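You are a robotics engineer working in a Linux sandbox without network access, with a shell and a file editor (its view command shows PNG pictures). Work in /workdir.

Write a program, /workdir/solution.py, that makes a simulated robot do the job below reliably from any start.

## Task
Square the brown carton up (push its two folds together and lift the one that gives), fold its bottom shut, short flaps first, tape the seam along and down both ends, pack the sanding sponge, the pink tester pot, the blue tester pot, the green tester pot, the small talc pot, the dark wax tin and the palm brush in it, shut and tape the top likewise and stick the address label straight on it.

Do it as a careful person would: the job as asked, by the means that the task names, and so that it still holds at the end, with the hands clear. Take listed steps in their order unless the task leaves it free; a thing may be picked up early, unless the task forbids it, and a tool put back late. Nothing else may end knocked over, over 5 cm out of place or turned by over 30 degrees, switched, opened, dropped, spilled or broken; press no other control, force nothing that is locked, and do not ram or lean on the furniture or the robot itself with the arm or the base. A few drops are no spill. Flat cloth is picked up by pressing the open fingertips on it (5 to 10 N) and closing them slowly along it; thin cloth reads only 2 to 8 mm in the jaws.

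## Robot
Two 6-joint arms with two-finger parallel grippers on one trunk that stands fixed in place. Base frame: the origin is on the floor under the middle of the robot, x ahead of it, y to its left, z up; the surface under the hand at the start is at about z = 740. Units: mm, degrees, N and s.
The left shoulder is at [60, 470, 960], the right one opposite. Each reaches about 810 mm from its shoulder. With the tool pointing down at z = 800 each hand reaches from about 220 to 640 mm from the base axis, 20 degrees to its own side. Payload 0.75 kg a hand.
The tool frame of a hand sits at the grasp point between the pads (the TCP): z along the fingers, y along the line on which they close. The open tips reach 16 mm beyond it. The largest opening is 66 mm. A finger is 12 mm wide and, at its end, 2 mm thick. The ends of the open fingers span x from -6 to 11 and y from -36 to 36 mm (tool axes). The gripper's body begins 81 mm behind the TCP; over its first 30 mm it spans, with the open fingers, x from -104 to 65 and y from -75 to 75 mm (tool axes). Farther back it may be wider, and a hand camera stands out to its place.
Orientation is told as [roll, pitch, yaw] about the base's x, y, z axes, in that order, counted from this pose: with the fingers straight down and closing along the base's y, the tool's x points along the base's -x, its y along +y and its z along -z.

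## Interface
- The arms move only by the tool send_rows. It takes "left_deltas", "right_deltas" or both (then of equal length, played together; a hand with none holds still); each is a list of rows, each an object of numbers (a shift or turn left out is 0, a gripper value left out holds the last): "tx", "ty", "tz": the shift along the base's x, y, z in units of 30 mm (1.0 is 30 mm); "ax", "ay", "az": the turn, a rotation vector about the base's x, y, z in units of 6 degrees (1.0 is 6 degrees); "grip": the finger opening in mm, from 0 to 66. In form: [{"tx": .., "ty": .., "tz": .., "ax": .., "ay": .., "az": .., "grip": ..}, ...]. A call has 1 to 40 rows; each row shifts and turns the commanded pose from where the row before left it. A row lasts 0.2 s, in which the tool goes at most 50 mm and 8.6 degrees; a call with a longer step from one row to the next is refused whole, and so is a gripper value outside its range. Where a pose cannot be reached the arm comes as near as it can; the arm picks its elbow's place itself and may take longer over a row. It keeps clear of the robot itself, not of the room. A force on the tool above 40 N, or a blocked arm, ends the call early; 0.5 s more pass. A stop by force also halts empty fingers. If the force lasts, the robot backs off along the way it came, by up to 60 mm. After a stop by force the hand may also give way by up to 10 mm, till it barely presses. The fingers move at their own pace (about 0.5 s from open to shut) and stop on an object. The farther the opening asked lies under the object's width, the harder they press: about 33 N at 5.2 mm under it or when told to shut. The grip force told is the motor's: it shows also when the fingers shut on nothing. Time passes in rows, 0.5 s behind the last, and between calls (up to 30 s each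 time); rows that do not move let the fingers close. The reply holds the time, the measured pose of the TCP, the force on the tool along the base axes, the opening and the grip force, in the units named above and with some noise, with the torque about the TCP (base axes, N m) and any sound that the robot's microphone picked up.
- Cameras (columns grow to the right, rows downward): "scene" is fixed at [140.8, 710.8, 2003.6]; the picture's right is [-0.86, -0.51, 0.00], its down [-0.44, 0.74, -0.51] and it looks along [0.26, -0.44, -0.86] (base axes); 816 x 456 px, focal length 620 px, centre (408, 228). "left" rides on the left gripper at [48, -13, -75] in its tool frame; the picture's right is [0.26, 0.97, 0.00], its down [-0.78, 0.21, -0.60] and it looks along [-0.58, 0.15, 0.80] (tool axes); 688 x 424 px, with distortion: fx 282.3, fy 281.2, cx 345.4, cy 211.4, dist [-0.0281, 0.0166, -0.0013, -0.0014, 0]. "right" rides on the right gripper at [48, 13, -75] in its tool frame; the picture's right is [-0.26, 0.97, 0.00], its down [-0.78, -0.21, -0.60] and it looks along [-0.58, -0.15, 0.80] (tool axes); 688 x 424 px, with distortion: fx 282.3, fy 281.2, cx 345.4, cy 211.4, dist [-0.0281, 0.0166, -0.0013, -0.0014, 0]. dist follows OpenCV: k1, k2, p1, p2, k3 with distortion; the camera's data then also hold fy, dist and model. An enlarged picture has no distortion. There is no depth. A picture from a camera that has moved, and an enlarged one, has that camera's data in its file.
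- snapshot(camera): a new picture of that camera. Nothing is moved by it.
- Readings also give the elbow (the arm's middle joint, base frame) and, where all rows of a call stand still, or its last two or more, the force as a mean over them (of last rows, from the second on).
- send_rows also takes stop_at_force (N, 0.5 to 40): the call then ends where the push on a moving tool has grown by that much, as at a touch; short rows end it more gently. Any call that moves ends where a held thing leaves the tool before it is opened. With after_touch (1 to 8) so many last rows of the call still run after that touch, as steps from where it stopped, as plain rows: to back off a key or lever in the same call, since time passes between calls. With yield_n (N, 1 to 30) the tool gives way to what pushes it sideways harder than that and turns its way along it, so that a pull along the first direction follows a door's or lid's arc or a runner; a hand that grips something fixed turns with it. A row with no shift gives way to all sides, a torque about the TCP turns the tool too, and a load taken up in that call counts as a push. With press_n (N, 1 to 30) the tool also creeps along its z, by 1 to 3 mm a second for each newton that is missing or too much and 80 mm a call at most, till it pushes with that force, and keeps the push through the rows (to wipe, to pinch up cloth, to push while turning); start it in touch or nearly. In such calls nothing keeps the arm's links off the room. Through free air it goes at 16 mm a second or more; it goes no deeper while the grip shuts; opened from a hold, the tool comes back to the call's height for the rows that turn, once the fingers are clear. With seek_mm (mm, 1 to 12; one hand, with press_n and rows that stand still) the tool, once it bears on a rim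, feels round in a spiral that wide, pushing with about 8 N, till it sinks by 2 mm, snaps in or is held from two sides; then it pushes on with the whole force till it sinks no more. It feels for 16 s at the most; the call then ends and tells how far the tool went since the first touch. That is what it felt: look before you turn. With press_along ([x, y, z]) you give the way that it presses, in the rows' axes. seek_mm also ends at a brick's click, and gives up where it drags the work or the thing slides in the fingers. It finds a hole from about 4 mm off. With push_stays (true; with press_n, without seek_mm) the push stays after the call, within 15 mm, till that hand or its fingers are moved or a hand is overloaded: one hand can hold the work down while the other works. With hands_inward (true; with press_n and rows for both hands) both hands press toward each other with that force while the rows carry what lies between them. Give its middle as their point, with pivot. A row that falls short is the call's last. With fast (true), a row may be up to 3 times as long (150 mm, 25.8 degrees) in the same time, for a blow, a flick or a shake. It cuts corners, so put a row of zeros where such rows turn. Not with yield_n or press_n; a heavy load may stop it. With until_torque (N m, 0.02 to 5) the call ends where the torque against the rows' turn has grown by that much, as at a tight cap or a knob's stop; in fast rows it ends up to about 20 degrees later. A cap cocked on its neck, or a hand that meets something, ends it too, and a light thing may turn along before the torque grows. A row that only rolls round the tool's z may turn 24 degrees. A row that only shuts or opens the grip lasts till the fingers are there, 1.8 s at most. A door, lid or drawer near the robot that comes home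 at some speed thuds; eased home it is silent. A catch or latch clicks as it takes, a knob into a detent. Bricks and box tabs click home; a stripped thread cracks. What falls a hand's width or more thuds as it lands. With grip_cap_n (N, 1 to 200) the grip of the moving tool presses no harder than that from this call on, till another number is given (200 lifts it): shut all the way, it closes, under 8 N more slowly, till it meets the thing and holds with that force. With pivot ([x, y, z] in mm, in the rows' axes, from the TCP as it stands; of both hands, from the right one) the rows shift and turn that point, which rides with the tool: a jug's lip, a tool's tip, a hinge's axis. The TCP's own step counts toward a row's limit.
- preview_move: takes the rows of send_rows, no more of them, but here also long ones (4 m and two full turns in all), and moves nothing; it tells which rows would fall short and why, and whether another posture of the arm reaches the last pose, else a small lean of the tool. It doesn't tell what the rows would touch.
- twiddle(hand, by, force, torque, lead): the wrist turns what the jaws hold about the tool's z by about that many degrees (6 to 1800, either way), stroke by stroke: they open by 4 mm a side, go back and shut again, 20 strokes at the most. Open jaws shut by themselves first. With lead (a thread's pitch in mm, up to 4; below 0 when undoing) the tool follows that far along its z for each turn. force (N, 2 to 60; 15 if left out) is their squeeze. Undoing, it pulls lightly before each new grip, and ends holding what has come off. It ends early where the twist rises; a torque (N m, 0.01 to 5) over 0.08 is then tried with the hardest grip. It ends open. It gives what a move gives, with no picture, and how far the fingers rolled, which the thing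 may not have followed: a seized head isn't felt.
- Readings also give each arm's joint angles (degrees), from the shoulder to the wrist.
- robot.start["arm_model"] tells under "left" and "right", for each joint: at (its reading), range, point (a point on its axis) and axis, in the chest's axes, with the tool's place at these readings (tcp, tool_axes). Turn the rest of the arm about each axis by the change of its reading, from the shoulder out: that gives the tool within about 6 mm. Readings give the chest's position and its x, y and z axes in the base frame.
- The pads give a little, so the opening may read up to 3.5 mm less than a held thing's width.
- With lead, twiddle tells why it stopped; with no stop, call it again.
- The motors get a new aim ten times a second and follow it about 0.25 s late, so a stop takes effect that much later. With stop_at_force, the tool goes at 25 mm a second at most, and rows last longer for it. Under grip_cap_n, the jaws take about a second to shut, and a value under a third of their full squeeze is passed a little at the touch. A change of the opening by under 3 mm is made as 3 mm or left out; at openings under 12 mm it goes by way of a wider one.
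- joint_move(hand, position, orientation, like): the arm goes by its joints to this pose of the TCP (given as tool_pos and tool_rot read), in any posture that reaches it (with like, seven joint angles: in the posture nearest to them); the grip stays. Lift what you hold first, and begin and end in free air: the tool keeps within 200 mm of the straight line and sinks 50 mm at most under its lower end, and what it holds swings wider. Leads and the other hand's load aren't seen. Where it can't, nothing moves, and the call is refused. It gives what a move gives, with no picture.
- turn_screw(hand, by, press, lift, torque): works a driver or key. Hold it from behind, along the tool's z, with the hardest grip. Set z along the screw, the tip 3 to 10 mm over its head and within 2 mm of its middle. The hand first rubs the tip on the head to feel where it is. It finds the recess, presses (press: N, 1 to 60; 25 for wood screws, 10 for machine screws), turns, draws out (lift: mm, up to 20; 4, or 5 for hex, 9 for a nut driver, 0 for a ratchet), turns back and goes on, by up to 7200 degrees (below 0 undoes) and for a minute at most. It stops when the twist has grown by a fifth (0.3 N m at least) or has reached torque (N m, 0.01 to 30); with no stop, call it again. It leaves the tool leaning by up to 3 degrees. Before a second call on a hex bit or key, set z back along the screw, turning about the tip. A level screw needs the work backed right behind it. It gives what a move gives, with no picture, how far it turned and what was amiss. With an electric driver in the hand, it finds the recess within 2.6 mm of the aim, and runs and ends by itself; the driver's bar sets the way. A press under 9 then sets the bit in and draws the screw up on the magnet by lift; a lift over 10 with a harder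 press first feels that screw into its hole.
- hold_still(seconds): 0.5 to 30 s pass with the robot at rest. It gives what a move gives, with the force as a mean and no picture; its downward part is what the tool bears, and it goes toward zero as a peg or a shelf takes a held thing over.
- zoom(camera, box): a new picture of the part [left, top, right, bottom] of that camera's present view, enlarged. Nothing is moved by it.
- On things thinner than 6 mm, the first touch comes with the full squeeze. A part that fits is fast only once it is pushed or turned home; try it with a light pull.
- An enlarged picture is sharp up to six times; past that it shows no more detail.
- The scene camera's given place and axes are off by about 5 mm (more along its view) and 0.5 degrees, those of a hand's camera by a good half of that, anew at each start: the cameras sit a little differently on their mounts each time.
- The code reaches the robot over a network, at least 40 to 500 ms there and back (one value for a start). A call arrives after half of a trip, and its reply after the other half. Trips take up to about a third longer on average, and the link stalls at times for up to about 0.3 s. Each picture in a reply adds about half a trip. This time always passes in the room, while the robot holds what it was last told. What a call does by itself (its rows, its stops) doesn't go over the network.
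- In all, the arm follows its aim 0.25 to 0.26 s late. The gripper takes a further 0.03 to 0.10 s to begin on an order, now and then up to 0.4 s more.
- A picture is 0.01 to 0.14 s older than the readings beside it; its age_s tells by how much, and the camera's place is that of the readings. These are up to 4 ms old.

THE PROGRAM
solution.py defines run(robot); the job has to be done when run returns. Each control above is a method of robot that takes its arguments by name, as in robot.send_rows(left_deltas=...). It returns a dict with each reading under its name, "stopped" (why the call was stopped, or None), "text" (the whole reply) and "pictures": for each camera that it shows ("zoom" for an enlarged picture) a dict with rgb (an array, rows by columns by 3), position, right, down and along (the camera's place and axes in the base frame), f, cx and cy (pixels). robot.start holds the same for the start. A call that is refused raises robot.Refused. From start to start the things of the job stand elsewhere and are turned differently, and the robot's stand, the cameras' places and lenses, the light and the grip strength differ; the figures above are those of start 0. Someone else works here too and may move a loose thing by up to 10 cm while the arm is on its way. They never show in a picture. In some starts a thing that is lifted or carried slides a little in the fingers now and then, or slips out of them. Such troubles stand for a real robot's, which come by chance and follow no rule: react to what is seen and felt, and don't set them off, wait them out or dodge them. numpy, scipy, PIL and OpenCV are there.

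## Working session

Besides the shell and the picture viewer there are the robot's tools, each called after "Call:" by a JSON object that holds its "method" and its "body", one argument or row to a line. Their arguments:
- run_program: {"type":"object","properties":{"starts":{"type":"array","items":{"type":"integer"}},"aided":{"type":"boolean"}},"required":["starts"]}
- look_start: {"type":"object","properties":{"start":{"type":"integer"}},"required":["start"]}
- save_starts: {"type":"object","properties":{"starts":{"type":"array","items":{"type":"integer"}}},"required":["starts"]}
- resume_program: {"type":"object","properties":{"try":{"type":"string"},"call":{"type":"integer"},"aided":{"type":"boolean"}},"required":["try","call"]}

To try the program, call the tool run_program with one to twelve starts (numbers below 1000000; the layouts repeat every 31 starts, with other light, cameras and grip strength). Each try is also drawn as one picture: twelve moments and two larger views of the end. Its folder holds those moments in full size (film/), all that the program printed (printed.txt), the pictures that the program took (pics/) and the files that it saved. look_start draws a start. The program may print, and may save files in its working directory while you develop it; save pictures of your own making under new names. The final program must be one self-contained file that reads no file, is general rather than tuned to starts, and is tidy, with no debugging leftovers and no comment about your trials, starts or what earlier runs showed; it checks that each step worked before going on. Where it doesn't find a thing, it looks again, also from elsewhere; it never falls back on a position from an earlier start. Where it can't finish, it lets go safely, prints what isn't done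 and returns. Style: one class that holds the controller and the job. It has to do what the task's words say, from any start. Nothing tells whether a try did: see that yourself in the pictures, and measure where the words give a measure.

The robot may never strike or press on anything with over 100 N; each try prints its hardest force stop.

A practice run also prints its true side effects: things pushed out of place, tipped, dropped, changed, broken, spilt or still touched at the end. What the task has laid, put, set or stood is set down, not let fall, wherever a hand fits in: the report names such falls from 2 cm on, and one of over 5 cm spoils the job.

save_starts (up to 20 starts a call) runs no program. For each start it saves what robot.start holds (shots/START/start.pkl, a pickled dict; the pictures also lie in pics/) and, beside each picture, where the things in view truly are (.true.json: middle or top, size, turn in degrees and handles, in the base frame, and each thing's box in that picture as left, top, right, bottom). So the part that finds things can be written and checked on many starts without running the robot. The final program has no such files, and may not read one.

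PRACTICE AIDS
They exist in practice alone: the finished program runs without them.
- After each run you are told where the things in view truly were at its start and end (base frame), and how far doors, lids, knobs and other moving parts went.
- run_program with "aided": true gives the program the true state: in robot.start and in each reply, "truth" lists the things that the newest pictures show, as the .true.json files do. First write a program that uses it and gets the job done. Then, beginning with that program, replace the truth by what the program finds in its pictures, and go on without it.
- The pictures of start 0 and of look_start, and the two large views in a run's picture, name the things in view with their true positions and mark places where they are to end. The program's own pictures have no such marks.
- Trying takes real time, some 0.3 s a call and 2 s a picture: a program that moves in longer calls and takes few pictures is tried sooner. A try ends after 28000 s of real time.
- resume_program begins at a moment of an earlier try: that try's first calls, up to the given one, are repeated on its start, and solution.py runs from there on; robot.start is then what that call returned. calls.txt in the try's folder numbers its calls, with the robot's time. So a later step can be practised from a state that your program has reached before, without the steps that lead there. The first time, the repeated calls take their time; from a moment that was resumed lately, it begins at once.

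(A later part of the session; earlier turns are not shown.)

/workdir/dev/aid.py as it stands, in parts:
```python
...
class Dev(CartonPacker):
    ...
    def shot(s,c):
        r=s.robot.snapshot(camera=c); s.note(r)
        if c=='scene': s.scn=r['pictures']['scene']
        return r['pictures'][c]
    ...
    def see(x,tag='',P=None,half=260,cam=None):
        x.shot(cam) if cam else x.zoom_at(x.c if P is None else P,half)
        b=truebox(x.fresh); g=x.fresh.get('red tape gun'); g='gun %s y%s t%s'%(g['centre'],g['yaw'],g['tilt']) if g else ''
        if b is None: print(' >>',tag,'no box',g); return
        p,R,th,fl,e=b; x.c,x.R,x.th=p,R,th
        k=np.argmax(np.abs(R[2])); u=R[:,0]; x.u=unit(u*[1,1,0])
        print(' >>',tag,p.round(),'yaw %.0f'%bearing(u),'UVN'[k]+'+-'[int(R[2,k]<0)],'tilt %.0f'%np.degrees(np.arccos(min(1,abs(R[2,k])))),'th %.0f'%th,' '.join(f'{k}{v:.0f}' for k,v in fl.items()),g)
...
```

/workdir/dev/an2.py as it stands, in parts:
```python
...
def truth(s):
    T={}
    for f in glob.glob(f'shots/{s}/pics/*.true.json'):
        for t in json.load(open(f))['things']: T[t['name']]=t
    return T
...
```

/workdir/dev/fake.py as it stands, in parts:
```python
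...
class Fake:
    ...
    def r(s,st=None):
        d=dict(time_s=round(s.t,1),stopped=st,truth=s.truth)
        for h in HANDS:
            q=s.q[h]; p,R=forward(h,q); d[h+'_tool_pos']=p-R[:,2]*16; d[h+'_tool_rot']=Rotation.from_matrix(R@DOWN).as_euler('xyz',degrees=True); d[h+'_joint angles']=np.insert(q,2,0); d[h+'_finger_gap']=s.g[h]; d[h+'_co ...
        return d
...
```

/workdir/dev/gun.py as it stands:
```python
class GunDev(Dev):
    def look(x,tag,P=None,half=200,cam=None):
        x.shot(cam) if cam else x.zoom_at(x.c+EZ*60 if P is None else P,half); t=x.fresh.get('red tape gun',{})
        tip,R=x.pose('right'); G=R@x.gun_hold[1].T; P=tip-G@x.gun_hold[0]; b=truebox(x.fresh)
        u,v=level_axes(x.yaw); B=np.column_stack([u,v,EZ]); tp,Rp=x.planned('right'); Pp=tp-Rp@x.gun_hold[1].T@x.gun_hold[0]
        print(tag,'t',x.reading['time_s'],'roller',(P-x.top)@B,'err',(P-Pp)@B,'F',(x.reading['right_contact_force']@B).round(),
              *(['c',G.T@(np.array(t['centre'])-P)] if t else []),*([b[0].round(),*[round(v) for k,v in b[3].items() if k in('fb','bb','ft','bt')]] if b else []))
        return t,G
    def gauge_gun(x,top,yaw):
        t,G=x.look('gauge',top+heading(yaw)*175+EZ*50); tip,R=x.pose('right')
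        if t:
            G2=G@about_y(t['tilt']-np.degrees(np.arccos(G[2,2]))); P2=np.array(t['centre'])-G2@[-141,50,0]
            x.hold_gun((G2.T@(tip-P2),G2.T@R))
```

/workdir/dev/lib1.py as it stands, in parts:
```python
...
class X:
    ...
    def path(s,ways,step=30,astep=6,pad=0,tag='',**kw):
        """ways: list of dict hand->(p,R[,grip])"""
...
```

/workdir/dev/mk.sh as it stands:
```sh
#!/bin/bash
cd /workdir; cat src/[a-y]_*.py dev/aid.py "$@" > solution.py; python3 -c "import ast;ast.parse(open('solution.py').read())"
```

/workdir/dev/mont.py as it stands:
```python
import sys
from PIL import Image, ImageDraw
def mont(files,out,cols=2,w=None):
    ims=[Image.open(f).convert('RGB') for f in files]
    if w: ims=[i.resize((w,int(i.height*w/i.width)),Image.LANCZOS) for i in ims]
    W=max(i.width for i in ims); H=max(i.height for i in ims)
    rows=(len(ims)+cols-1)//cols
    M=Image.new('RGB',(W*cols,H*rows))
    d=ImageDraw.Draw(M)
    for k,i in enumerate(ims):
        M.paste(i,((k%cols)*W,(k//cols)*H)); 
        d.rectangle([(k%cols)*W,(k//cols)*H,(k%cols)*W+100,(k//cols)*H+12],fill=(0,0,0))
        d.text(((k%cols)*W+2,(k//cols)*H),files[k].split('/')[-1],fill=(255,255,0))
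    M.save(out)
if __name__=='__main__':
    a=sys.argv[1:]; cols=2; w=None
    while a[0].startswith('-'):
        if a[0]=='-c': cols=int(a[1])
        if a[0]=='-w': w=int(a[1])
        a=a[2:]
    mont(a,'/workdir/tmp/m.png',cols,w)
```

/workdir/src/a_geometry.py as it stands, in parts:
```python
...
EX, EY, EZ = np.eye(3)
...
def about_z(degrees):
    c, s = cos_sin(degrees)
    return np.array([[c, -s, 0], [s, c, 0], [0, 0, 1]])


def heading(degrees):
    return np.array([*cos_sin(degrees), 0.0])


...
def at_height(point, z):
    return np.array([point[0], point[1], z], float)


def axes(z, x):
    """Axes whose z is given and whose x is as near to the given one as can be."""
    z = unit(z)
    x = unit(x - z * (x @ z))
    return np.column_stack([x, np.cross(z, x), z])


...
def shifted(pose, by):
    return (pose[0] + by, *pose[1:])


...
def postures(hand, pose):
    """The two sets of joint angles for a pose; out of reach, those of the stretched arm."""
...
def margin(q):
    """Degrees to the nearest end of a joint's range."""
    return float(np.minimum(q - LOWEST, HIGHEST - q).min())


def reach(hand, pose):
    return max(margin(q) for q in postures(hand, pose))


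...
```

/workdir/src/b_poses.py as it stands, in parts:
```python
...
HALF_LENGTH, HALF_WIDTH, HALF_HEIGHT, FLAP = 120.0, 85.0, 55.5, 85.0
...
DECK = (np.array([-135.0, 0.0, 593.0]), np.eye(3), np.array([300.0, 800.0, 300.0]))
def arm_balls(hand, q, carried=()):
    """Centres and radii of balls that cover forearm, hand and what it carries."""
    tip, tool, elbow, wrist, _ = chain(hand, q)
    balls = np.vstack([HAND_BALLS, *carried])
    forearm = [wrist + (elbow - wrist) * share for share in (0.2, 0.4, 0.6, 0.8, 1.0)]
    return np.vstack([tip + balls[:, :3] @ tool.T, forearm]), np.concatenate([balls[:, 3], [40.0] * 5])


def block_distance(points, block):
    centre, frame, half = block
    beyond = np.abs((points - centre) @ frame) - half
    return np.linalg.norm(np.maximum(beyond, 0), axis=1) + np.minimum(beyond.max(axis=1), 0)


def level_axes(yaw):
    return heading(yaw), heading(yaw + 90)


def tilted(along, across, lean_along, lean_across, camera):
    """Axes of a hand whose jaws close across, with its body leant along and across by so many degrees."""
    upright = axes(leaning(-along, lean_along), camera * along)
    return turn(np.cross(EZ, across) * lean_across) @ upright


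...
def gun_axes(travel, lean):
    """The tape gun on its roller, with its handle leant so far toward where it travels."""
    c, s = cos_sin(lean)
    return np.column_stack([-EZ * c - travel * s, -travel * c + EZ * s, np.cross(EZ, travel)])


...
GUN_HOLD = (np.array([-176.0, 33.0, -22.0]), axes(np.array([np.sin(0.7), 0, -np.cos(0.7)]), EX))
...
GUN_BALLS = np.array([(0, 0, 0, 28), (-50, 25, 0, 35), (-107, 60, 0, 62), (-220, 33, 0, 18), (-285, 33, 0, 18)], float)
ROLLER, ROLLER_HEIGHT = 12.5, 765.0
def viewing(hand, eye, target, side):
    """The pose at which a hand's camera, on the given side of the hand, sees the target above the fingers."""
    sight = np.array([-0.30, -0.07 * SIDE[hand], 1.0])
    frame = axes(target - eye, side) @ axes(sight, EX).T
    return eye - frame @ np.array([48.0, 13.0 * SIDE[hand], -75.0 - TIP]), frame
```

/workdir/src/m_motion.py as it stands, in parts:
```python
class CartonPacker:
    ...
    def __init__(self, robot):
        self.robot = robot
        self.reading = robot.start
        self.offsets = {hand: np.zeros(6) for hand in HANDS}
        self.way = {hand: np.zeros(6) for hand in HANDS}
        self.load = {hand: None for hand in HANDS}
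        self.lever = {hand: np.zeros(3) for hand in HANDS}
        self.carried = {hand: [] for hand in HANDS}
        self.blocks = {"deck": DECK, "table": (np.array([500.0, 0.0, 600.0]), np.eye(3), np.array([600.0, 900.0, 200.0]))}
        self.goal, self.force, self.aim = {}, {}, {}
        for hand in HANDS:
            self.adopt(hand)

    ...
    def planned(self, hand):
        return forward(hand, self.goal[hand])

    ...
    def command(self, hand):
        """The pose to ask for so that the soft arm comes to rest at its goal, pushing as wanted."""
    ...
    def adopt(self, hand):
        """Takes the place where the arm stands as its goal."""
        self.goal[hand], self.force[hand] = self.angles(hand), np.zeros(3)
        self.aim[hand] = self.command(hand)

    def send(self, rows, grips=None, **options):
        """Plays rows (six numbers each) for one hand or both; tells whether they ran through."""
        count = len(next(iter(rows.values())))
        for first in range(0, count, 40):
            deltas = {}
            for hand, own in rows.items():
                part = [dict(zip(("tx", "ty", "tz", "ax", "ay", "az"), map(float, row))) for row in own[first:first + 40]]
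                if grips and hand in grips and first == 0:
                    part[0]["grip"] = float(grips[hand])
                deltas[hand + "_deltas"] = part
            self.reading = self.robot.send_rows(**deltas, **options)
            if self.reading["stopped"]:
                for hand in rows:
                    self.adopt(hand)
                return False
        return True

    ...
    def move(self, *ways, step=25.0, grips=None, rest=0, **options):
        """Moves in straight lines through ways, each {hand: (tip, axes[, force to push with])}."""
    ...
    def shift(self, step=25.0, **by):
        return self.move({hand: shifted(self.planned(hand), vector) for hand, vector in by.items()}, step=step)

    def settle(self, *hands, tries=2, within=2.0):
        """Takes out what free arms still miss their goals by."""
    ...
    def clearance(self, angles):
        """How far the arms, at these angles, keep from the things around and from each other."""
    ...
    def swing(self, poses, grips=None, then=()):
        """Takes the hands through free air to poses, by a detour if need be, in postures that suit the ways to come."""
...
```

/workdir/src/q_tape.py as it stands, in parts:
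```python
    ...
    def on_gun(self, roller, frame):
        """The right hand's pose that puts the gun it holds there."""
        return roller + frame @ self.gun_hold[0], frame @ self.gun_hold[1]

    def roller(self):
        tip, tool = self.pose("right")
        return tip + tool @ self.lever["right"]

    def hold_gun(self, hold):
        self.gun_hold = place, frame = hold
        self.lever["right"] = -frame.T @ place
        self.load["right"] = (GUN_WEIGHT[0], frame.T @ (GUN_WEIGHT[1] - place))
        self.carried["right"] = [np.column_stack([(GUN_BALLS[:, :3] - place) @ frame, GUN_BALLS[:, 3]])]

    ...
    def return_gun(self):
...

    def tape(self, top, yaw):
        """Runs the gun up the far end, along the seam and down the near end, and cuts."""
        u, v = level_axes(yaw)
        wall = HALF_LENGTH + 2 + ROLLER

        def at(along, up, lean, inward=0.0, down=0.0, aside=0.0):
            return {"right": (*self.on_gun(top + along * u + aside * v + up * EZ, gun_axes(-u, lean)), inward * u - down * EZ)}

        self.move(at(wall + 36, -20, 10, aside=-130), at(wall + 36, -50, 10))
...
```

View /workdir/tmp/m.png

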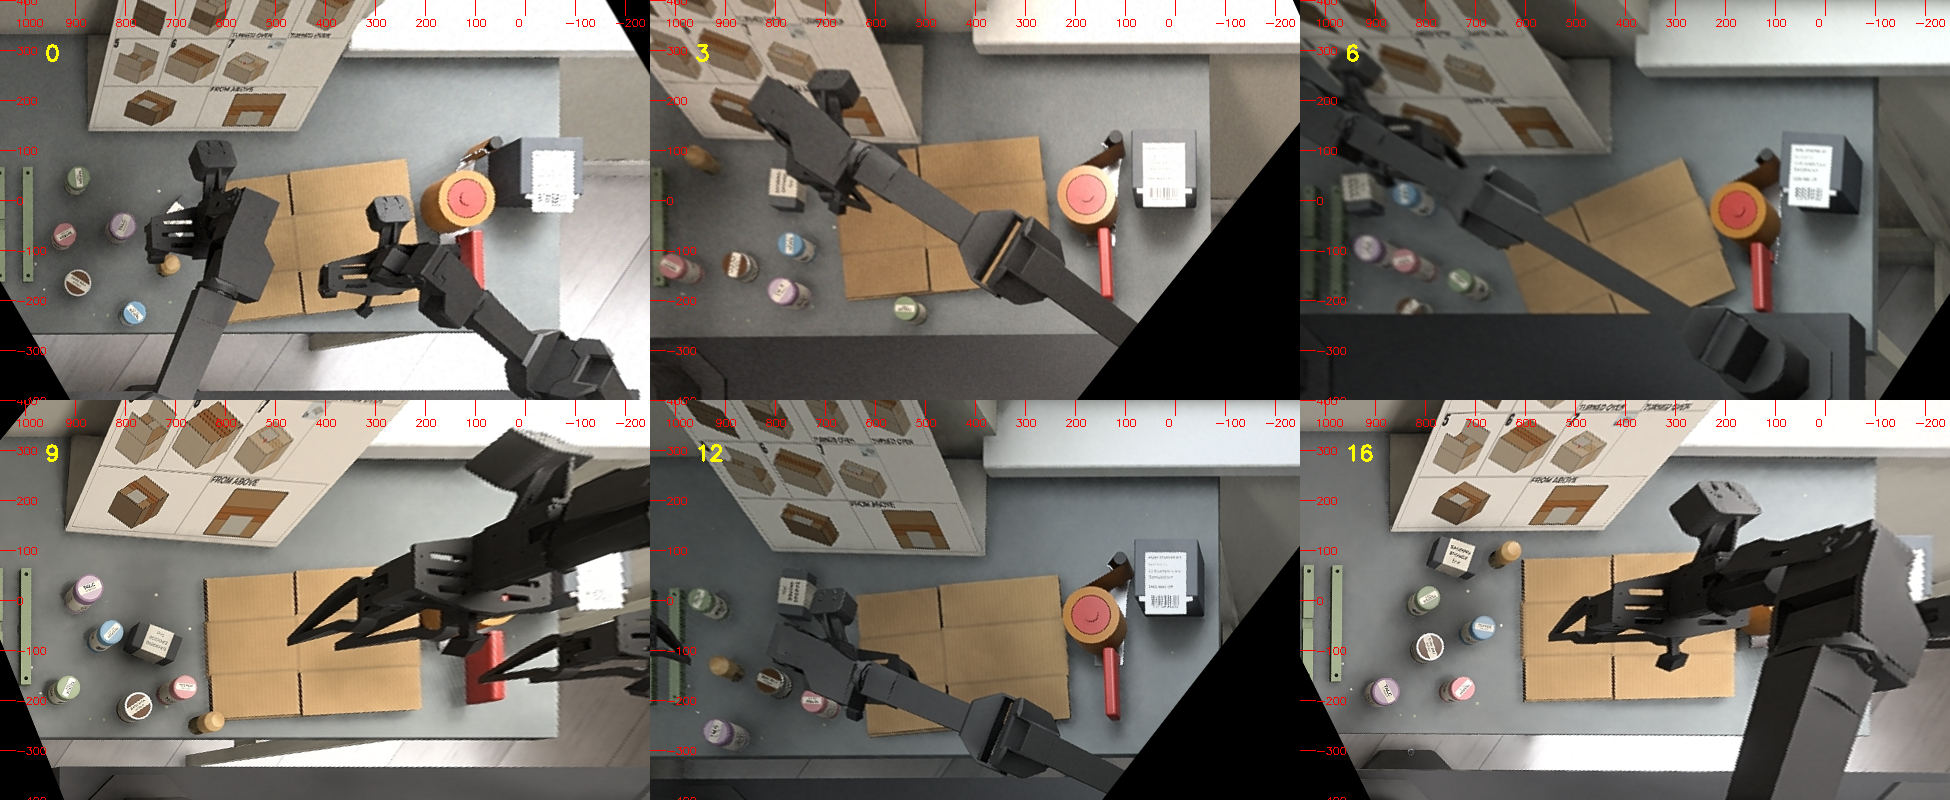

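```bash
cd /workdir; cat > tmp/r.py <<'EOF'
import sys; sys.path.insert(0,'dev')
from an2 import truth
exec(open('src/a_geometry.py').read()); exec(open('src/b_poses.py').read())
def ev(L,c,yaw,H,lam,depth,hold):
    u,v=level_axes(yaw); top=at_height(c,H); place,frame=hold
    box=(at_height(c,760),about_z(yaw),np.array([123,88,200.]))
    G=at_height(L,765)+[86,95,0]
    pts=G+GUN_BALLS[:,:3]*[1,1,0]; r=np.array([20,25,56,12,12]); g=(block_distance(pts,box)-r).min()
    cor=np.array([c+a*123*u+b*88*v for a in(-1,0,1) for b in(-1,0,1)])
    leaf=(np.array([L[0]+300,L[1]+770,800]),np.eye(3),np.array([200,400,400.])); sill=(np.array([L[0]+430,0,740]),np.eye(3),np.array([200,900,70.])); win=(np.array([L[0]+520,0,740]),np.eye(3),np.array([200,900,700.]))
    feed=(np.array([L[0]+50,L[1],740]),np.eye(3),np.array([70,65,78.]))
    room=min(g,*(block_distance(at_height(p,760)[None],b)[0] for p in cor for b in (leaf,sill,feed)),c[0]-(L[0]-265)-80)
    if room<10: return None
    carried=[np.column_stack([(GUN_BALLS[:,:3]-place)@frame,GUN_BALLS[:,3]])]
    el=[];cl=[];mg=[]
    for a,z,l in ((150,-50,4),(120,25,4),(-135,12,50),(-136,-depth,lam)):
        F=gun_axes(-u,l); q=postures('right',(top+a*u+z*EZ+F@place,F@frame))[0]; el.append(q[2]); mg.append(margin(q))
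        C,R=arm_balls('right',q,carried); cl.append(min((block_distance(C,b)-R).min() for b in (DECK,sill,win,feed)))
    le=[]
    for p in ((top-45*u,tilted(-u,v,20,0,1)),(top+60*v+10*u,tilted(-u,v,20,35,1))): q=postures('left',p)[0]; le.append(q[2]); mg.append(margin(q))
    return room,min(el),min(le),min(cl),min(mg)
for tl,X,lam,depth in ((40,-176,54,66),(50,-176,54,66)):
  hold=(np.array([X,33,-22.]),axes(np.array([np.sin(np.radians(tl)),0,-np.cos(np.radians(tl))]),EX)); print(tl,X)
  for s in range(20):
    L=np.array(truth(s)['address label']['centre']); best=None
    for x in range(340,561,20):
      for y in range(-180,101,20):
        for yaw in range(-60,-9,10):
            e=ev(L,np.array([x,y,0.]),yaw,858,lam,depth,hold)
            if e:
                sc=min(e[0]-10,(e[1]-38)*1.5,(e[2]-38)*1.5,e[3]-5,e[4])
                if best is None or sc>best[0]: best=(sc,x,y,yaw,e)
    print(s,L[:2],best and (round(best[0]),*best[1:4],np.round(best[4])))
EOF
time python3 tmp/r.py
```

```text
40 -176
0 [ 571. -461.] (1, 480, -20, -40, array([40., 40., 44.,  6., 12.]))
1 [ 436. -512.] (-4, 360, -120, -50, array([33., 61., 41.,  1., 12.]))
2 [ 451. -512.] (0, 380, -100, -50, array([25., 53., 42.,  5., 13.]))
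3 [ 471. -411.] (0, 420, -40, -40, array([11., 53., 64.,  5., 18.]))
4 [ 444. -463.] (0, 380, -80, -50, array([27., 40., 50.,  5., 11.]))
5 [ 497. -366.] (0, 500, -40, -30, array([16., 38., 46.,  5., 15.]))
6 [ 447. -517.] (0, 380, -100, -50, array([21., 53., 42.,  5., 13.]))
7 [ 472. -310.] (0, 460, 20, -30, array([12., 41., 76.,  5., 20.]))
8 [ 472. -360.] (1, 480, -20, -40, array([16., 40., 44.,  6., 12.]))
9 [ 518. -369.] (-2, 440, 0, -30, array([20., 56., 78.,  3., 24.]))
10 [ 532. -421.] (0, 380, -100, -50, array([31., 53., 42.,  5., 13.]))
11 [ 530. -466.] (0, 380, -100, -50, array([35., 53., 42.,  5., 13.]))
12 [ 544. -362.] (0, 420, -20, -40, array([20., 42., 69.,  5., 12.]))
13 [ 572. -360.] (0, 420, -60, -40, array([15., 63., 58.,  5., 21.]))
14 [ 522. -360.] (0, 460, 0, -30, array([11., 48., 72.,  5., 24.]))
15 [ 544. -372.] (0, 420, -40, -40, array([14., 53., 64.,  5., 18.]))
16 [ 519. -465.] (0, 380, -100, -50, array([46., 53., 42.,  5., 13.]))
17 [ 487. -414.] (0, 420, -40, -40, array([17., 53., 64.,  5., 18.]))
18 [ 473. -468.] (0, 380, -100, -50, array([30., 53., 42.,  5., 13.]))
19 [ 401. -413.] (0, 420, -60, -40, array([24., 63., 58.,  5., 21.]))
50 -176
0 [ 571. -461.] (6, 440, -60, -40, array([54., 43., 50., 11., 15.]))
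1 [ 436. -512.] (-2, 380, -140, -40, array([11., 77., 38.,  3., 13.]))
2 [ 451. -512.] (-2, 380, -140, -40, array([16., 77., 38.,  3., 13.]))
3 [ 471. -411.] (3, 460, -80, -30, array([13., 50., 43., 11., 17.]))
4 [ 444. -463.] (5, 420, -100, -40, array([15., 63., 43., 11., 13.]))
5 [ 497. -366.] (-2, 420, 0, -30, array([18., 46., 82.,  3., 17.]))
6 [ 447. -517.] (-2, 380, -140, -40, array([17., 77., 38.,  3., 13.]))
7 [ 472. -310.] (-27, 380, 40, -20, array([ 16.,  29.,  94., -22.,   9.]))
8 [ 472. -360.] (0, 440, -20, -30, array([11., 43., 72.,  5., 22.]))
9 [ 518. -369.] (-2, 420, 0, -30, array([22., 46., 82.,  3., 17.]))
10 [ 532. -421.] (6, 420, -60, -40, array([24., 43., 58., 11., 15.]))
11 [ 530. -466.] (6, 440, -60, -40, array([39., 43., 50., 11., 15.]))
12 [ 544. -362.] (-2, 420, 0, -30, array([24., 46., 82.,  3., 17.]))
13 [ 572. -360.] (5, 420, -60, -40, array([15., 43., 58., 11., 15.]))
14 [ 522. -360.] (-2, 420, 0, -30, array([14., 46., 82.,  3., 17.]))
15 [ 544. -372.] (-2, 420, 0, -30, array([33., 46., 82.,  3., 17.]))
16 [ 519. -465.] (6, 440, -60, -40, array([28., 43., 50., 11., 15.]))
17 [ 487. -414.] (-2, 420, 0, -30, array([16., 46., 82.,  3., 17.]))
18 [ 473. -468.] (1, 420, -100, -40, array([11., 63., 43., 11., 13.]))
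19 [ 401. -413.] (6, 420, -60, -40, array([24., 43., 58., 11., 15.]))
real	0m21.427s
user	0m21.552s
sys	0m0.036s
```

```bash
cd /workdir; python3 - <<'EOF'
s=open('src/q_tape.py').read()
a=s.index("    def tape(self, top, yaw):")
s=s[:a]+'''    def tape(self, top, yaw, depth):
        """Runs the gun up the far end, along the seam and down the near end; tells whether the strip is whole."""
        u, v = level_axes(yaw)
        wall = HALF_LENGTH + 3 + ROLLER

        def at(along, up, lean, inward=0.0, down=0.0, aside=0.0):
            return {"right": (*self.on_gun(top + along * u + aside * v + up * EZ, gun_axes(-u, lean)), inward * u - down * EZ)}

        def place():
            offset = self.roller() - top
            return offset @ u, offset[2]

        self.move(at(wall + 36, -20, 8, aside=-130), at(wall + 36, -50, 4))
        self.settle("right")
        self.gauge_gun(top, yaw)
        self.move(at(wall + 18, -52, 4))
        self.settle("right")
        self.sounds.clear()
        self.move(at(wall, -52, 4), at(wall, -52, 4, -7), step=6, rest=3); print('press', np.round(place()))
        self.move(at(wall, -12, 4, -7), step=6); print('up', np.round(place()))
        edge = place()[0]
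        for landing in (edge - 18, edge - 25, edge - 32):
            self.move(at(edge + 3, 0, 4, -5), at(edge + 3, 12, 4, -2), at(edge, 24, 4), at(landing + 6, 28, 4), step=5); print('over', np.round(place()))
            self.move(at(landing, 26, 4), step=5)
            self.settle("right"); print('above', np.round(place()))
            self.move(at(landing, 18, 4, 0, 2), at(landing, 14, 4, -1, 8), step=4, rest=1); print('landed', np.round(place()))
            if place()[1] > 5:
                break
        self.move(at(50, ROLLER, 10, -1, 10), step=8, rest=2); self.look('50')
        steady = (top + 60 * v + 10 * u, tilted(-u, v, 20, 35, 1))
        self.move({"left": self.planned("left")})
        self.shift(left=25 * EZ)
        self.move({"left": shifted(steady, 20 * EZ - 30 * u)}, grips={"left": 0})
        self.move({"left": shifted(steady, 20 * EZ)}, {"left": steady}, {"left": (*steady, -22 * EZ)}, step=6, rest=2)
        self.move(at(0, ROLLER, 20, -1, 9), at(-95, ROLLER, 48, -1, 7), step=8, rest=2)
        last = place()
        for along in range(-99, -165, -4):
            self.move(at(along, ROLLER, 48, 0, 5), step=8)
            if place()[1] < last[1] - 4:
                break
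            last = place()
        end, level = last[0] - 4, last[1] - ROLLER; print('corner', np.round(last), np.round(place()))
        self.move(at(end, level - 3, 50, 3), at(end, level - 10, 54, 7), step=4, rest=2); print('below', np.round(place()))
        self.move(at(end, level - depth, 54, 7), step=5, rest=2); self.look('down', top - u * 130 - EZ * 30, 120)
        whole = "snap" not in self.sounds and self.sounds.count("rip") >= 6
        for out, lean in ((0, 48), (0, 43), (-3, 38)):
            if "snap" not in self.sounds:
                self.move(at(end + out, level - depth, lean, 4), step=5, rest=2)
        self.move(at(end - 40, level - depth + 5, 35), at(end - 50, 50, 10)); self.look('off', top - u * 130 - EZ * 30, 120)
        self.move({"left": self.planned("left")})
        self.shift(left=100 * EZ + 120 * v)
        self.move(at(-60, 60, 10, aside=-60), at(wall, 40, 10, aside=-130))
        return whole
'''
open('src/q_tape.py','w').write(s)
s=open('src/m_motion.py').read()
s=s.replace("        self.goal, self.force, self.aim = {}, {}, {}\n","        self.goal, self.force, self.aim, self.sounds = {}, {}, {}, []\n")
s=s.replace("""            if self.reading["stopped"]:
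""","""            for line in self.reading["text"].splitlines():
                if line.startswith("heard:"):
                    self.sounds += line[6:].replace(",", " ").split()
            if self.reading["stopped"]:
""")
open('src/m_motion.py','w').write(s)
EOF
sed -i "s/d=dict(time_s=round(s.t,1),/d=dict(text='',time_s=round(s.t,1),/" dev/fake.py
cat > dev/e.py <<'EOF'
def run(robot):
    x=GunDev(robot,900); x.see('start'); x.top,x.yaw=np.array([426,-35,940.]),-33; u,v=level_axes(x.yaw); top=x.top
    x.blocks['carton']=(np.array([428,-34,840.]),about_z(x.yaw),np.array([125,90,100.]))
    x.hold_gun(GUN_HOLD); x.adopt('right')
    x.force['left']=-24*EZ; x.aim['left']=x.command('left')
    print(x.tape(top,x.yaw,62),x.sounds)
    x.gun_rest=x.on_gun(np.array([463,-226,765.])-about_z(2)@[-141,50,0],about_z(2)); x.return_gun()
    T=top+u*120-EZ*40
    best=max(((reach('right',p),p) for a in range(0,360,30) for e in ([90,-120,120],[110,-100,60],[70,-60,160]) for p in [viewing('right',T+u*e[0]+v*e[1]+EZ*e[2],T,heading(a))] if x.clearance({'right':postures('right',p)[0]})>15),key=lambda e:e[0])
    x.swing({'right':best[1]},{'right':66}); x.shot('right')
EOF
dev/mk.sh dev/gun.py dev/e.py
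```

```text
(no output)
```

Call:
{"method": "resume_program", "body": {
  "try": "052_start9",
  "call": 118,
  "aided": true
}}

```text
start 9: the program ran to its end; ended at 324 s after 55 calls; force stops 0; side effects: none; picture: runs/060_start9/film.png
truly, at the start (base frame, mm): brown carton middle [427.0, 141.0, 742.0], turned -87.0 degrees; sanding sponge middle [427.0, 377.0, 752.0], turned 69.0 degrees; brown carton inside top [377.0, 139.0, 828.0], turned -87.0 degrees; pink tester pot middle [332.0, 340.0, 762.0], turned -96.0 degrees; blue tester pot middle [435.0, 478.0, 762.0], turned 137.0 degrees; green tester pot middle [331.0, 558.0, 762.0], turned 155.0 degrees; small talc pot middle [517.0, 519.0, 762.0], turned -69.0 degrees; dark wax tin middle [302.0, 414.0, 753.0], turned -56.0 degrees; palm brush middle [270.0, 278.0, 761.0], turned 70.0 degrees; address label middle [518.0, -369.0, 815.0], turned -87.0 degrees; brown carton back bottom flap middle [337.0, -34.0, 752.0], turned to 0.0 degrees (shut 90.0, open 0.0); brown carton front bottom flap middle [328.0, 136.0, 742.0], turned to 0.0 degrees (shut 90.0, open 0.0); brown carton left bottom flap middle [330.0, 171.0, 749.0], turned to 0.0 degrees (shut 90.0, open 0.0); brown carton back wall middle [436.0, -28.0, 752.0], turned to 178.0 degrees (shut 90.0, open 0.0); brown carton left wall middle [425.0, 176.0, 749.0], turned to 2.0 degrees (shut 90.0, open 0.0); brown carton back top flap middle [534.0, -23.0, 752.0], turned to 0.0 degrees (shut 90.0, open 0.0)
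truly, at the end (base frame, mm): brown carton middle [379.0, -103.0, 881.0], turned -33.0 degrees; sanding sponge middle [429.0, 385.0, 752.0], turned 67.0 degrees; brown carton inside top [426.0, -31.0, 931.0], turned -33.0 degrees; pink tester pot middle [332.0, 340.0, 762.0], turned -96.0 degrees; blue tester pot middle [435.0, 478.0, 762.0], turned 137.0 degrees; green tester pot middle [331.0, 558.0, 762.0], turned 155.0 degrees; small talc pot middle [517.0, 519.0, 762.0], turned -69.0 degrees; dark wax tin middle [302.0, 414.0, 753.0], turned -56.0 degrees; palm brush middle [270.0, 278.0, 761.0], turned 70.0 degrees; brown carton right bottom flap middle [493.0, -74.0, 933.0], turned to 90.1 degrees (shut 90.0, open 0.0); brown carton right wall middle [529.0, -97.0, 881.0], turned to 89.7 degrees (shut 90.0, open 0.0); brown carton front bottom flap middle [403.0, -67.0, 939.0], turned to 87.2 degrees (shut 90.0, open 0.0); brown carton back bottom flap middle [451.0, 6.0, 939.0], turned to 87.4 degrees (shut 90.0, open 0.0); brown carton right top flap middle [528.0, -97.0, 787.0], turned to 1.2 degrees (shut 90.0, open 0.0); red tape gun middle [475.0, -228.0, 769.0], turned 0.0 degrees; brown carton back wall middle [475.0, 42.0, 881.0], turned to 90.3 degrees (shut 90.0, open 0.0)
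truly, parts that move: brown carton back bottom flap turns from 90 (shut) to 0 (open) degrees: 0 at the start, 0 to 87.4 on the way, 87.4 at the end; brown carton front bottom flap turns from 90 (shut) to 0 (open) degrees: 0 at the start, 0 to 88.1 on the way, 87.2 at the end; brown carton left bottom flap turns from 90 (shut) to 0 (open) degrees: 0 at the start, 0 to 92.5 on the way, 92.5 at the end; brown carton back wall turns from 90 (shut) to 0 (open) degrees: 178 at the start, 90.3 to 178 on the way, 90.3 at the end; brown carton left wall turns from 90 (shut) to 0 (open) degrees: 2 at the start, 2 to 89.7 on the way, 89.7 at the end; brown carton back top flap turns from 90 (shut) to 0 (open) degrees: 0 at the start, 0 to 0 on the way, 0 at the end; brown carton right bottom flap turns from 90 (shut) to 0 (open) degrees: 90.4 at the start, 90.1 to 90.4 on the way, 90.1 at the end; brown carton right wall turns from 90 (shut) to 0 (open) degrees: 89.7 at the start, 89.7 to 89.7 on the way, 89.7 at the end
 >> start [427. -36. 880.] yaw -34 V- tilt 0 th 88 fb88 bb86 lb92 rb90 gun [591.0, -144.0, 1032.0] y-17.0 t92
gauge t 222.4 roller [171.1  -2.4 -61.9] err [ -0.4  -2.4 -11.9] F [10. 17. -2.] c [-136.2   51.4   -1.8] [427. -36. 881.] 88 85
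  ~ 227.5 heard: rip
press [135. -56.]
  ~ 229.5 heard: rip
up [132.  -8.]
over [119.  23.]
above [114.  25.]
  ~ 236.3 heard: rip
landed [111.  16.]
  ~ 239.6 heard: rip, rip
50 t 239.6 roller [50.7  0.1 16.7] err [0.7 0.1 4.2] F [1. 6. 4.] c [-139.2   52.2    1.2] [426. -31. 880.] 87 87
  ~ 256.9 heard: rip, rip, rip, rip
corner [-131.   14.] [-140.    9.]
  ~ 268.5 heard: rip
below [-135.    8.]
down t 271.8 roller [-146.    13.6   -6.3] err [-10.9  13.6  53.8] F [-15.   5.  16.] c [-137.7   57.6    2.5] [427. -30. 881.] 87 87
  ~ 279.6 heard: snap
off t 279.6 roller [-180.     0.5   55.2] err [5.1 0.5 5.2] F [ 0.  2. -8.] c [-143.    55.7    5.2] [427. -30. 881.] 87 87
True ['rip', 'rip', 'rip', 'rip', 'rip', 'rip', 'rip', 'rip', 'rip', 'rip', 'snap']
```

```bash
cd /workdir; python3 dev/mont.py -c 3 -w 600 $(ls runs/060_start9/pics/*.png | tail -3)
```

```text
(no output)
```

View /workdir/tmp/m.png

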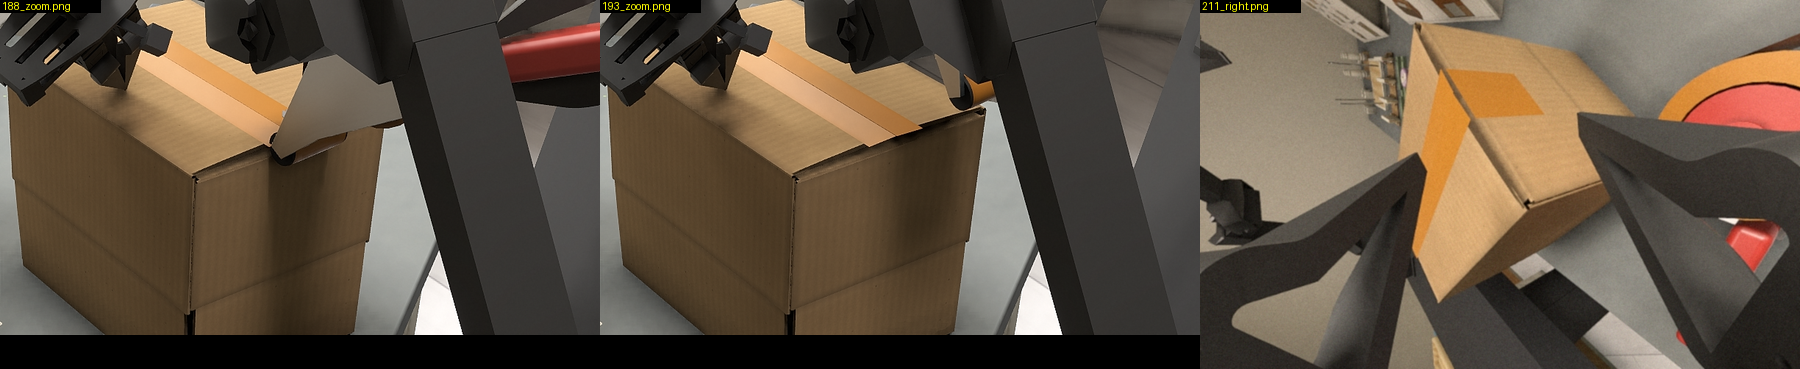

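```bash
cd /workdir; python3 - <<'EOF'
s=open('src/q_tape.py').read()
a=s.index("        end, level = last[0] - 4"); b=s.index("        self.move(at(end, level - depth, 54, 7)")
s=s[:a]+'''        level = last[1] - ROLLER; print('corner', np.round(last), np.round(place()))
        for beyond in (15, 21, 27, 33):
            self.move(at(last[0] - beyond, level + 4, 49), at(last[0] - beyond, level - 6, 50), step=5); print('past', np.round(place()))
            if place()[1] < level + 1:
                break
        end = last[0] - beyond + 8
        self.move(at(end, level - 8, 52, 3), at(end, level - 12, 54, 7), step=4, rest=2); print('below', np.round(place()))
'''+s[b:]
s=s.replace("at(landing, 14, 4, -1, 8), step=4, rest=1)","at(landing, 14, 4, -1, 8), step=4, rest=1)")
s=s.replace("        self.move(at(50, ROLLER, 10, -1, 10), step=8, rest=2)","        self.move(at(landing - 8, ROLLER, 5, -1, 16), at(50, ROLLER, 10, -1, 16), step=8, rest=2)")
s=s.replace("self.move(at(0, ROLLER, 20, -1, 9), at(-95","self.move(at(0, ROLLER, 20, -1, 12), at(-95")
s=s.replace('''        whole = "snap" not in self.sounds and self.sounds.count("rip") >= 6''','''        whole = "snap" not in self.sounds and self.sounds.count("rip") >= 6 and place()[1] < level - depth + 14''')
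open('src/q_tape.py','w').write(s)
EOF
dev/mk.sh dev/gun.py dev/e.py
```

```text
(no output)
```

Call:
{"method": "resume_program", "body": {
  "try": "052_start9",
  "call": 118,
  "aided": true
}}

```text
start 9: the program ran to its end; ended at 334 s after 63 calls; force stops 0; side effects: none; picture: runs/061_start9/film.png
truly, at the start (base frame, mm): brown carton middle [427.0, 141.0, 742.0], turned -87.0 degrees; sanding sponge middle [427.0, 377.0, 752.0], turned 69.0 degrees; brown carton inside top [377.0, 139.0, 828.0], turned -87.0 degrees; pink tester pot middle [332.0, 340.0, 762.0], turned -96.0 degrees; blue tester pot middle [435.0, 478.0, 762.0], turned 137.0 degrees; green tester pot middle [331.0, 558.0, 762.0], turned 155.0 degrees; small talc pot middle [517.0, 519.0, 762.0], turned -69.0 degrees; dark wax tin middle [302.0, 414.0, 753.0], turned -56.0 degrees; palm brush middle [270.0, 278.0, 761.0], turned 70.0 degrees; address label middle [518.0, -369.0, 815.0], turned -87.0 degrees; brown carton back bottom flap middle [337.0, -34.0, 752.0], turned to 0.0 degrees (shut 90.0, open 0.0); brown carton front bottom flap middle [328.0, 136.0, 742.0], turned to 0.0 degrees (shut 90.0, open 0.0); brown carton left bottom flap middle [330.0, 171.0, 749.0], turned to 0.0 degrees (shut 90.0, open 0.0); brown carton back wall middle [436.0, -28.0, 752.0], turned to 178.0 degrees (shut 90.0, open 0.0); brown carton left wall middle [425.0, 176.0, 749.0], turned to 2.0 degrees (shut 90.0, open 0.0); brown carton back top flap middle [534.0, -23.0, 752.0], turned to 0.0 degrees (shut 90.0, open 0.0)
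truly, at the end (base frame, mm): brown carton middle [378.0, -103.0, 881.0], turned -33.0 degrees; sanding sponge middle [429.0, 385.0, 752.0], turned 67.0 degrees; brown carton inside top [426.0, -31.0, 931.0], turned -33.0 degrees; pink tester pot middle [332.0, 340.0, 762.0], turned -96.0 degrees; blue tester pot middle [435.0, 478.0, 762.0], turned 137.0 degrees; green tester pot middle [331.0, 558.0, 762.0], turned 155.0 degrees; small talc pot middle [517.0, 519.0, 762.0], turned -69.0 degrees; dark wax tin middle [302.0, 414.0, 753.0], turned -56.0 degrees; palm brush middle [270.0, 278.0, 761.0], turned 70.0 degrees; brown carton right bottom flap middle [492.0, -74.0, 933.0], turned to 90.5 degrees (shut 90.0, open 0.0); brown carton right wall middle [528.0, -98.0, 881.0], turned to 89.3 degrees (shut 90.0, open 0.0); brown carton front bottom flap middle [402.0, -67.0, 937.0], turned to 90.2 degrees (shut 90.0, open 0.0); brown carton back bottom flap middle [451.0, 5.0, 937.0], turned to 90.3 degrees (shut 90.0, open 0.0); brown carton right top flap middle [527.0, -98.0, 787.0], turned to 1.2 degrees (shut 90.0, open 0.0); red tape gun middle [473.0, -230.0, 769.0], turned 0.0 degrees; brown carton back wall middle [475.0, 41.0, 881.0], turned to 90.7 degrees (shut 90.0, open 0.0)
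truly, parts that move: brown carton back bottom flap turns from 90 (shut) to 0 (open) degrees: 0 at the start, 0 to 90.3 on the way, 90.3 at the end; brown carton front bottom flap turns from 90 (shut) to 0 (open) degrees: 0 at the start, 0 to 90.3 on the way, 90.2 at the end; brown carton left bottom flap turns from 90 (shut) to 0 (open) degrees: 0 at the start, 0 to 92.5 on the way, 92.5 at the end; brown carton back wall turns from 90 (shut) to 0 (open) degrees: 178 at the start, 90.7 to 178 on the way, 90.7 at the end; brown carton left wall turns from 90 (shut) to 0 (open) degrees: 2 at the start, 2 to 89.3 on the way, 89.3 at the end; brown carton back top flap turns from 90 (shut) to 0 (open) degrees: 0 at the start, 0 to 0 on the way, 0 at the end; brown carton right bottom flap turns from 90 (shut) to 0 (open) degrees: 90.4 at the start, 90.2 to 90.5 on the way, 90.5 at the end; brown carton right wall turns from 90 (shut) to 0 (open) degrees: 89.3 at the start, 89.3 to 89.3 on the way, 89.3 at the end
 >> start [427. -36. 880.] yaw -34 V- tilt 0 th 88 fb88 bb86 lb92 rb90 gun [591.0, -144.0, 1032.0] y-17.0 t92
gauge t 222.7 roller [170.6  -2.3 -59.4] err [-0.9 -2.3 -9.4] F [ 9. 15. -2.] c [-135.7   51.6   -1.9] [427. -36. 881.] 88 85
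  ~ 227.7 heard: rip
press [136. -54.]
  ~ 229.7 heard: rip
up [133.  -7.]
over [122.  25.]
above [117.  27.]
  ~ 236.6 heard: rip
landed [114.  15.]
  ~ 240.2 heard: rip, rip
50 t 240.2 roller [49.3 -2.3 11.4] err [-0.7 -2.3 -1.1] F [ 4.  9. 12.] c [-139.5   52.3    1.3] [426. -33. 881.] 90 90
  ~ 257.7 heard: rip, rip, rip, rip
corner [-169.    8.] [-169.    8.]
past [-185.   -6.]
below [-145.   -4.]
down t 280.2 roller [-145.     3.   -53.9] err [30.5  3.  12.6] F [-1.  0. -1.] c [-135.4   54.7    0.6] [426. -31. 881.] 90 90
  ~ 288.3 heard: snap
off t 288.3 roller [-222.5    1.3   58.2] err [3.  1.3 8.2] F [ 1. -2. -9.] c [-140.9   56.3    1. ] [427. -31. 881.] 90 90
True ['rip', 'rip', 'rip', 'rip', 'rip', 'rip', 'rip', 'rip', 'rip', 'snap']
```

```bash
cd /workdir; python3 dev/mont.py -c 3 -w 600 $(ls runs/061_start9/pics/*.png | tail -3); tail -3 runs/061_start9/calls.txt
```

```text
179 332.8 s send_rows
180 333.6 s send_rows
181 333.8 s snapshot
```

View /workdir/tmp/m.png

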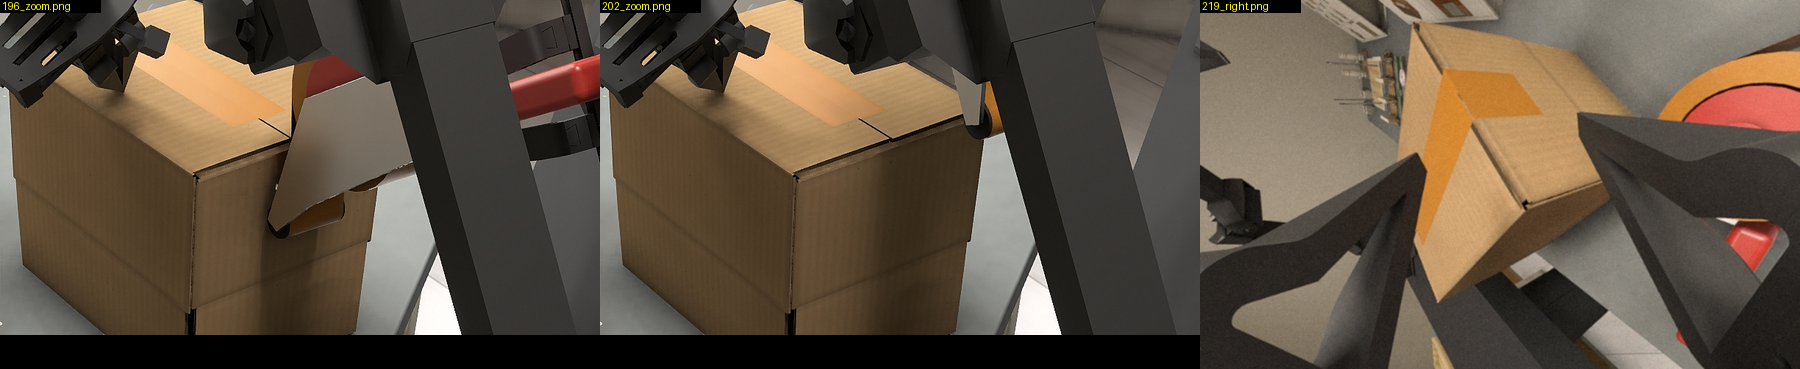

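```bash
cd /workdir; python3 - <<'EOF'
s=open('src/q_tape.py').read()
a=s.index("        self.move(at(0, ROLLER, 20, -1, 12)"); b=s.index("        level = last[1] - ROLLER")
s=s[:a]+'''        height = place()[1]
        self.move(at(0, height, 20, -1, 13), at(-95, height, 48, -1, 12), step=8, rest=2)
        last = place()
        height = last[1]
        for along in range(-99, -150, -4):
            self.move(at(along, height, 48, 0, 9), step=8)
            if place()[1] < last[1] - 4:
                break
            last = place()
'''+s[b:]
open('src/q_tape.py','w').write(s)
EOF
dev/mk.sh dev/gun.py dev/e.py
```

```text
(no output)
```

Call:
{"method": "resume_program", "body": {
  "try": "052_start9",
  "call": 118,
  "aided": true
}}

```text
start 9: the program ran to its end; ended at 332 s after 59 calls; force stops 0; side effects: none; picture: runs/062_start9/film.png
truly, at the start (base frame, mm): brown carton middle [427.0, 141.0, 742.0], turned -87.0 degrees; sanding sponge middle [427.0, 377.0, 752.0], turned 69.0 degrees; brown carton inside top [377.0, 139.0, 828.0], turned -87.0 degrees; pink tester pot middle [332.0, 340.0, 762.0], turned -96.0 degrees; blue tester pot middle [435.0, 478.0, 762.0], turned 137.0 degrees; green tester pot middle [331.0, 558.0, 762.0], turned 155.0 degrees; small talc pot middle [517.0, 519.0, 762.0], turned -69.0 degrees; dark wax tin middle [302.0, 414.0, 753.0], turned -56.0 degrees; palm brush middle [270.0, 278.0, 761.0], turned 70.0 degrees; address label middle [518.0, -369.0, 815.0], turned -87.0 degrees; brown carton back bottom flap middle [337.0, -34.0, 752.0], turned to 0.0 degrees (shut 90.0, open 0.0); brown carton front bottom flap middle [328.0, 136.0, 742.0], turned to 0.0 degrees (shut 90.0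, open 0.0); brown carton left bottom flap middle [330.0, 171.0, 749.0], turned to 0.0 degrees (shut 90.0, open 0.0); brown carton back wall middle [436.0, -28.0, 752.0], turned to 178.0 degrees (shut 90.0, open 0.0); brown carton left wall middle [425.0, 176.0, 749.0], turned to 2.0 degrees (shut 90.0, open 0.0); brown carton back top flap middle [534.0, -23.0, 752.0], turned to 0.0 degrees (shut 90.0, open 0.0)
truly, at the end (base frame, mm): brown carton middle [378.0, -103.0, 881.0], turned -33.0 degrees; sanding sponge middle [429.0, 385.0, 752.0], turned 67.0 degrees; brown carton inside top [426.0, -31.0, 931.0], turned -33.0 degrees; pink tester pot middle [332.0, 340.0, 762.0], turned -96.0 degrees; blue tester pot middle [435.0, 478.0, 762.0], turned 137.0 degrees; green tester pot middle [331.0, 558.0, 762.0], turned 155.0 degrees; small talc pot middle [517.0, 519.0, 762.0], turned -69.0 degrees; dark wax tin middle [302.0, 414.0, 753.0], turned -56.0 degrees; palm brush middle [270.0, 278.0, 761.0], turned 70.0 degrees; brown carton right bottom flap middle [493.0, -74.0, 932.0], turned to 91.2 degrees (shut 90.0, open 0.0); brown carton right wall middle [529.0, -98.0, 881.0], turned to 89.3 degrees (shut 90.0, open 0.0); brown carton front bottom flap middle [402.0, -67.0, 937.0], turned to 90.2 degrees (shut 90.0, open 0.0); brown carton back bottom flap middle [451.0, 5.0, 937.0], turned to 90.3 degrees (shut 90.0, open 0.0); brown carton right top flap middle [528.0, -98.0, 787.0], turned to 1.2 degrees (shut 90.0, open 0.0); red tape gun middle [476.0, -230.0, 769.0], turned 1.0 degrees; brown carton back wall middle [475.0, 41.0, 881.0], turned to 90.7 degrees (shut 90.0, open 0.0)
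truly, parts that move: brown carton back bottom flap turns from 90 (shut) to 0 (open) degrees: 0 at the start, 0 to 90.4 on the way, 90.3 at the end; brown carton front bottom flap turns from 90 (shut) to 0 (open) degrees: 0 at the start, 0 to 90.3 on the way, 90.2 at the end; brown carton left bottom flap turns from 90 (shut) to 0 (open) degrees: 0 at the start, 0 to 92.5 on the way, 92.5 at the end; brown carton back wall turns from 90 (shut) to 0 (open) degrees: 178 at the start, 90.7 to 178 on the way, 90.7 at the end; brown carton left wall turns from 90 (shut) to 0 (open) degrees: 2 at the start, 2 to 89.3 on the way, 89.3 at the end; brown carton back top flap turns from 90 (shut) to 0 (open) degrees: 0 at the start, 0 to 0 on the way, 0 at the end; brown carton right bottom flap turns from 90 (shut) to 0 (open) degrees: 90.4 at the start, 90.2 to 91.2 on the way, 91.2 at the end; brown carton right wall turns from 90 (shut) to 0 (open) degrees: 89.3 at the start, 89.3 to 89.3 on the way, 89.3 at the end
 >> start [427. -36. 880.] yaw -34 V- tilt 0 th 88 fb88 bb86 lb92 rb90 gun [591.0, -144.0, 1032.0] y-17.0 t92
gauge t 222.7 roller [170.6  -2.3 -59.4] err [-0.9 -2.3 -9.4] F [ 9. 15. -2.] c [-135.7   51.6   -1.9] [427. -36. 881.] 88 85
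  ~ 227.7 heard: rip
press [136. -54.]
  ~ 229.7 heard: rip
up [133.  -7.]
over [122.  25.]
above [117.  27.]
  ~ 236.6 heard: rip
landed [114.  15.]
  ~ 240.2 heard: rip, rip
50 t 240.2 roller [49.9 -2.9 11.4] err [-0.1 -2.9 -1.1] F [ 4.  9. 12.] c [-139.5   51.9    1.3] [426. -33. 881.] 90 90
  ~ 257.6 heard: rip, rip, rip, rip
  ~ 261.9 heard: rip
corner [-129.    7.] [-146.   -4.]
past [-145.   -2.]
past [-151.   -2.]
past [-158.   -3.]
past [-164.   -3.]
below [-142.  -10.]
  ~ 279.2 heard: rip
down t 279.2 roller [-142.4    3.8  -58.6] err [11.9  3.8  8.6] F [-4. -0.  1.] c [-135.2   54.9   -1. ] [427. -31. 881.] 90 90
  ~ 287.1 heard: snap
off t 287.1 roller [-200.9    1.4   51.2] err [3.4 1.4 1.2] F [-2.  4. -8.] c [-139.9   54.8    0.7] [427. -31. 881.] 90 90
True ['rip', 'rip', 'rip', 'rip', 'rip', 'rip', 'rip', 'rip', 'rip', 'rip', 'rip', 'snap']
```

```bash
cd /workdir; python3 dev/mont.py -c 3 -w 600 $(ls runs/062_start9/pics/*.png | tail -3); tail -7 runs/062_start9/calls.txt
```

```text
171 310.0 s send_rows
172 311.6 s send_rows
173 320.3 s send_rows
174 329.0 s send_rows
175 331.0 s send_rows
176 331.9 s send_rows
177 332.0 s snapshot
```

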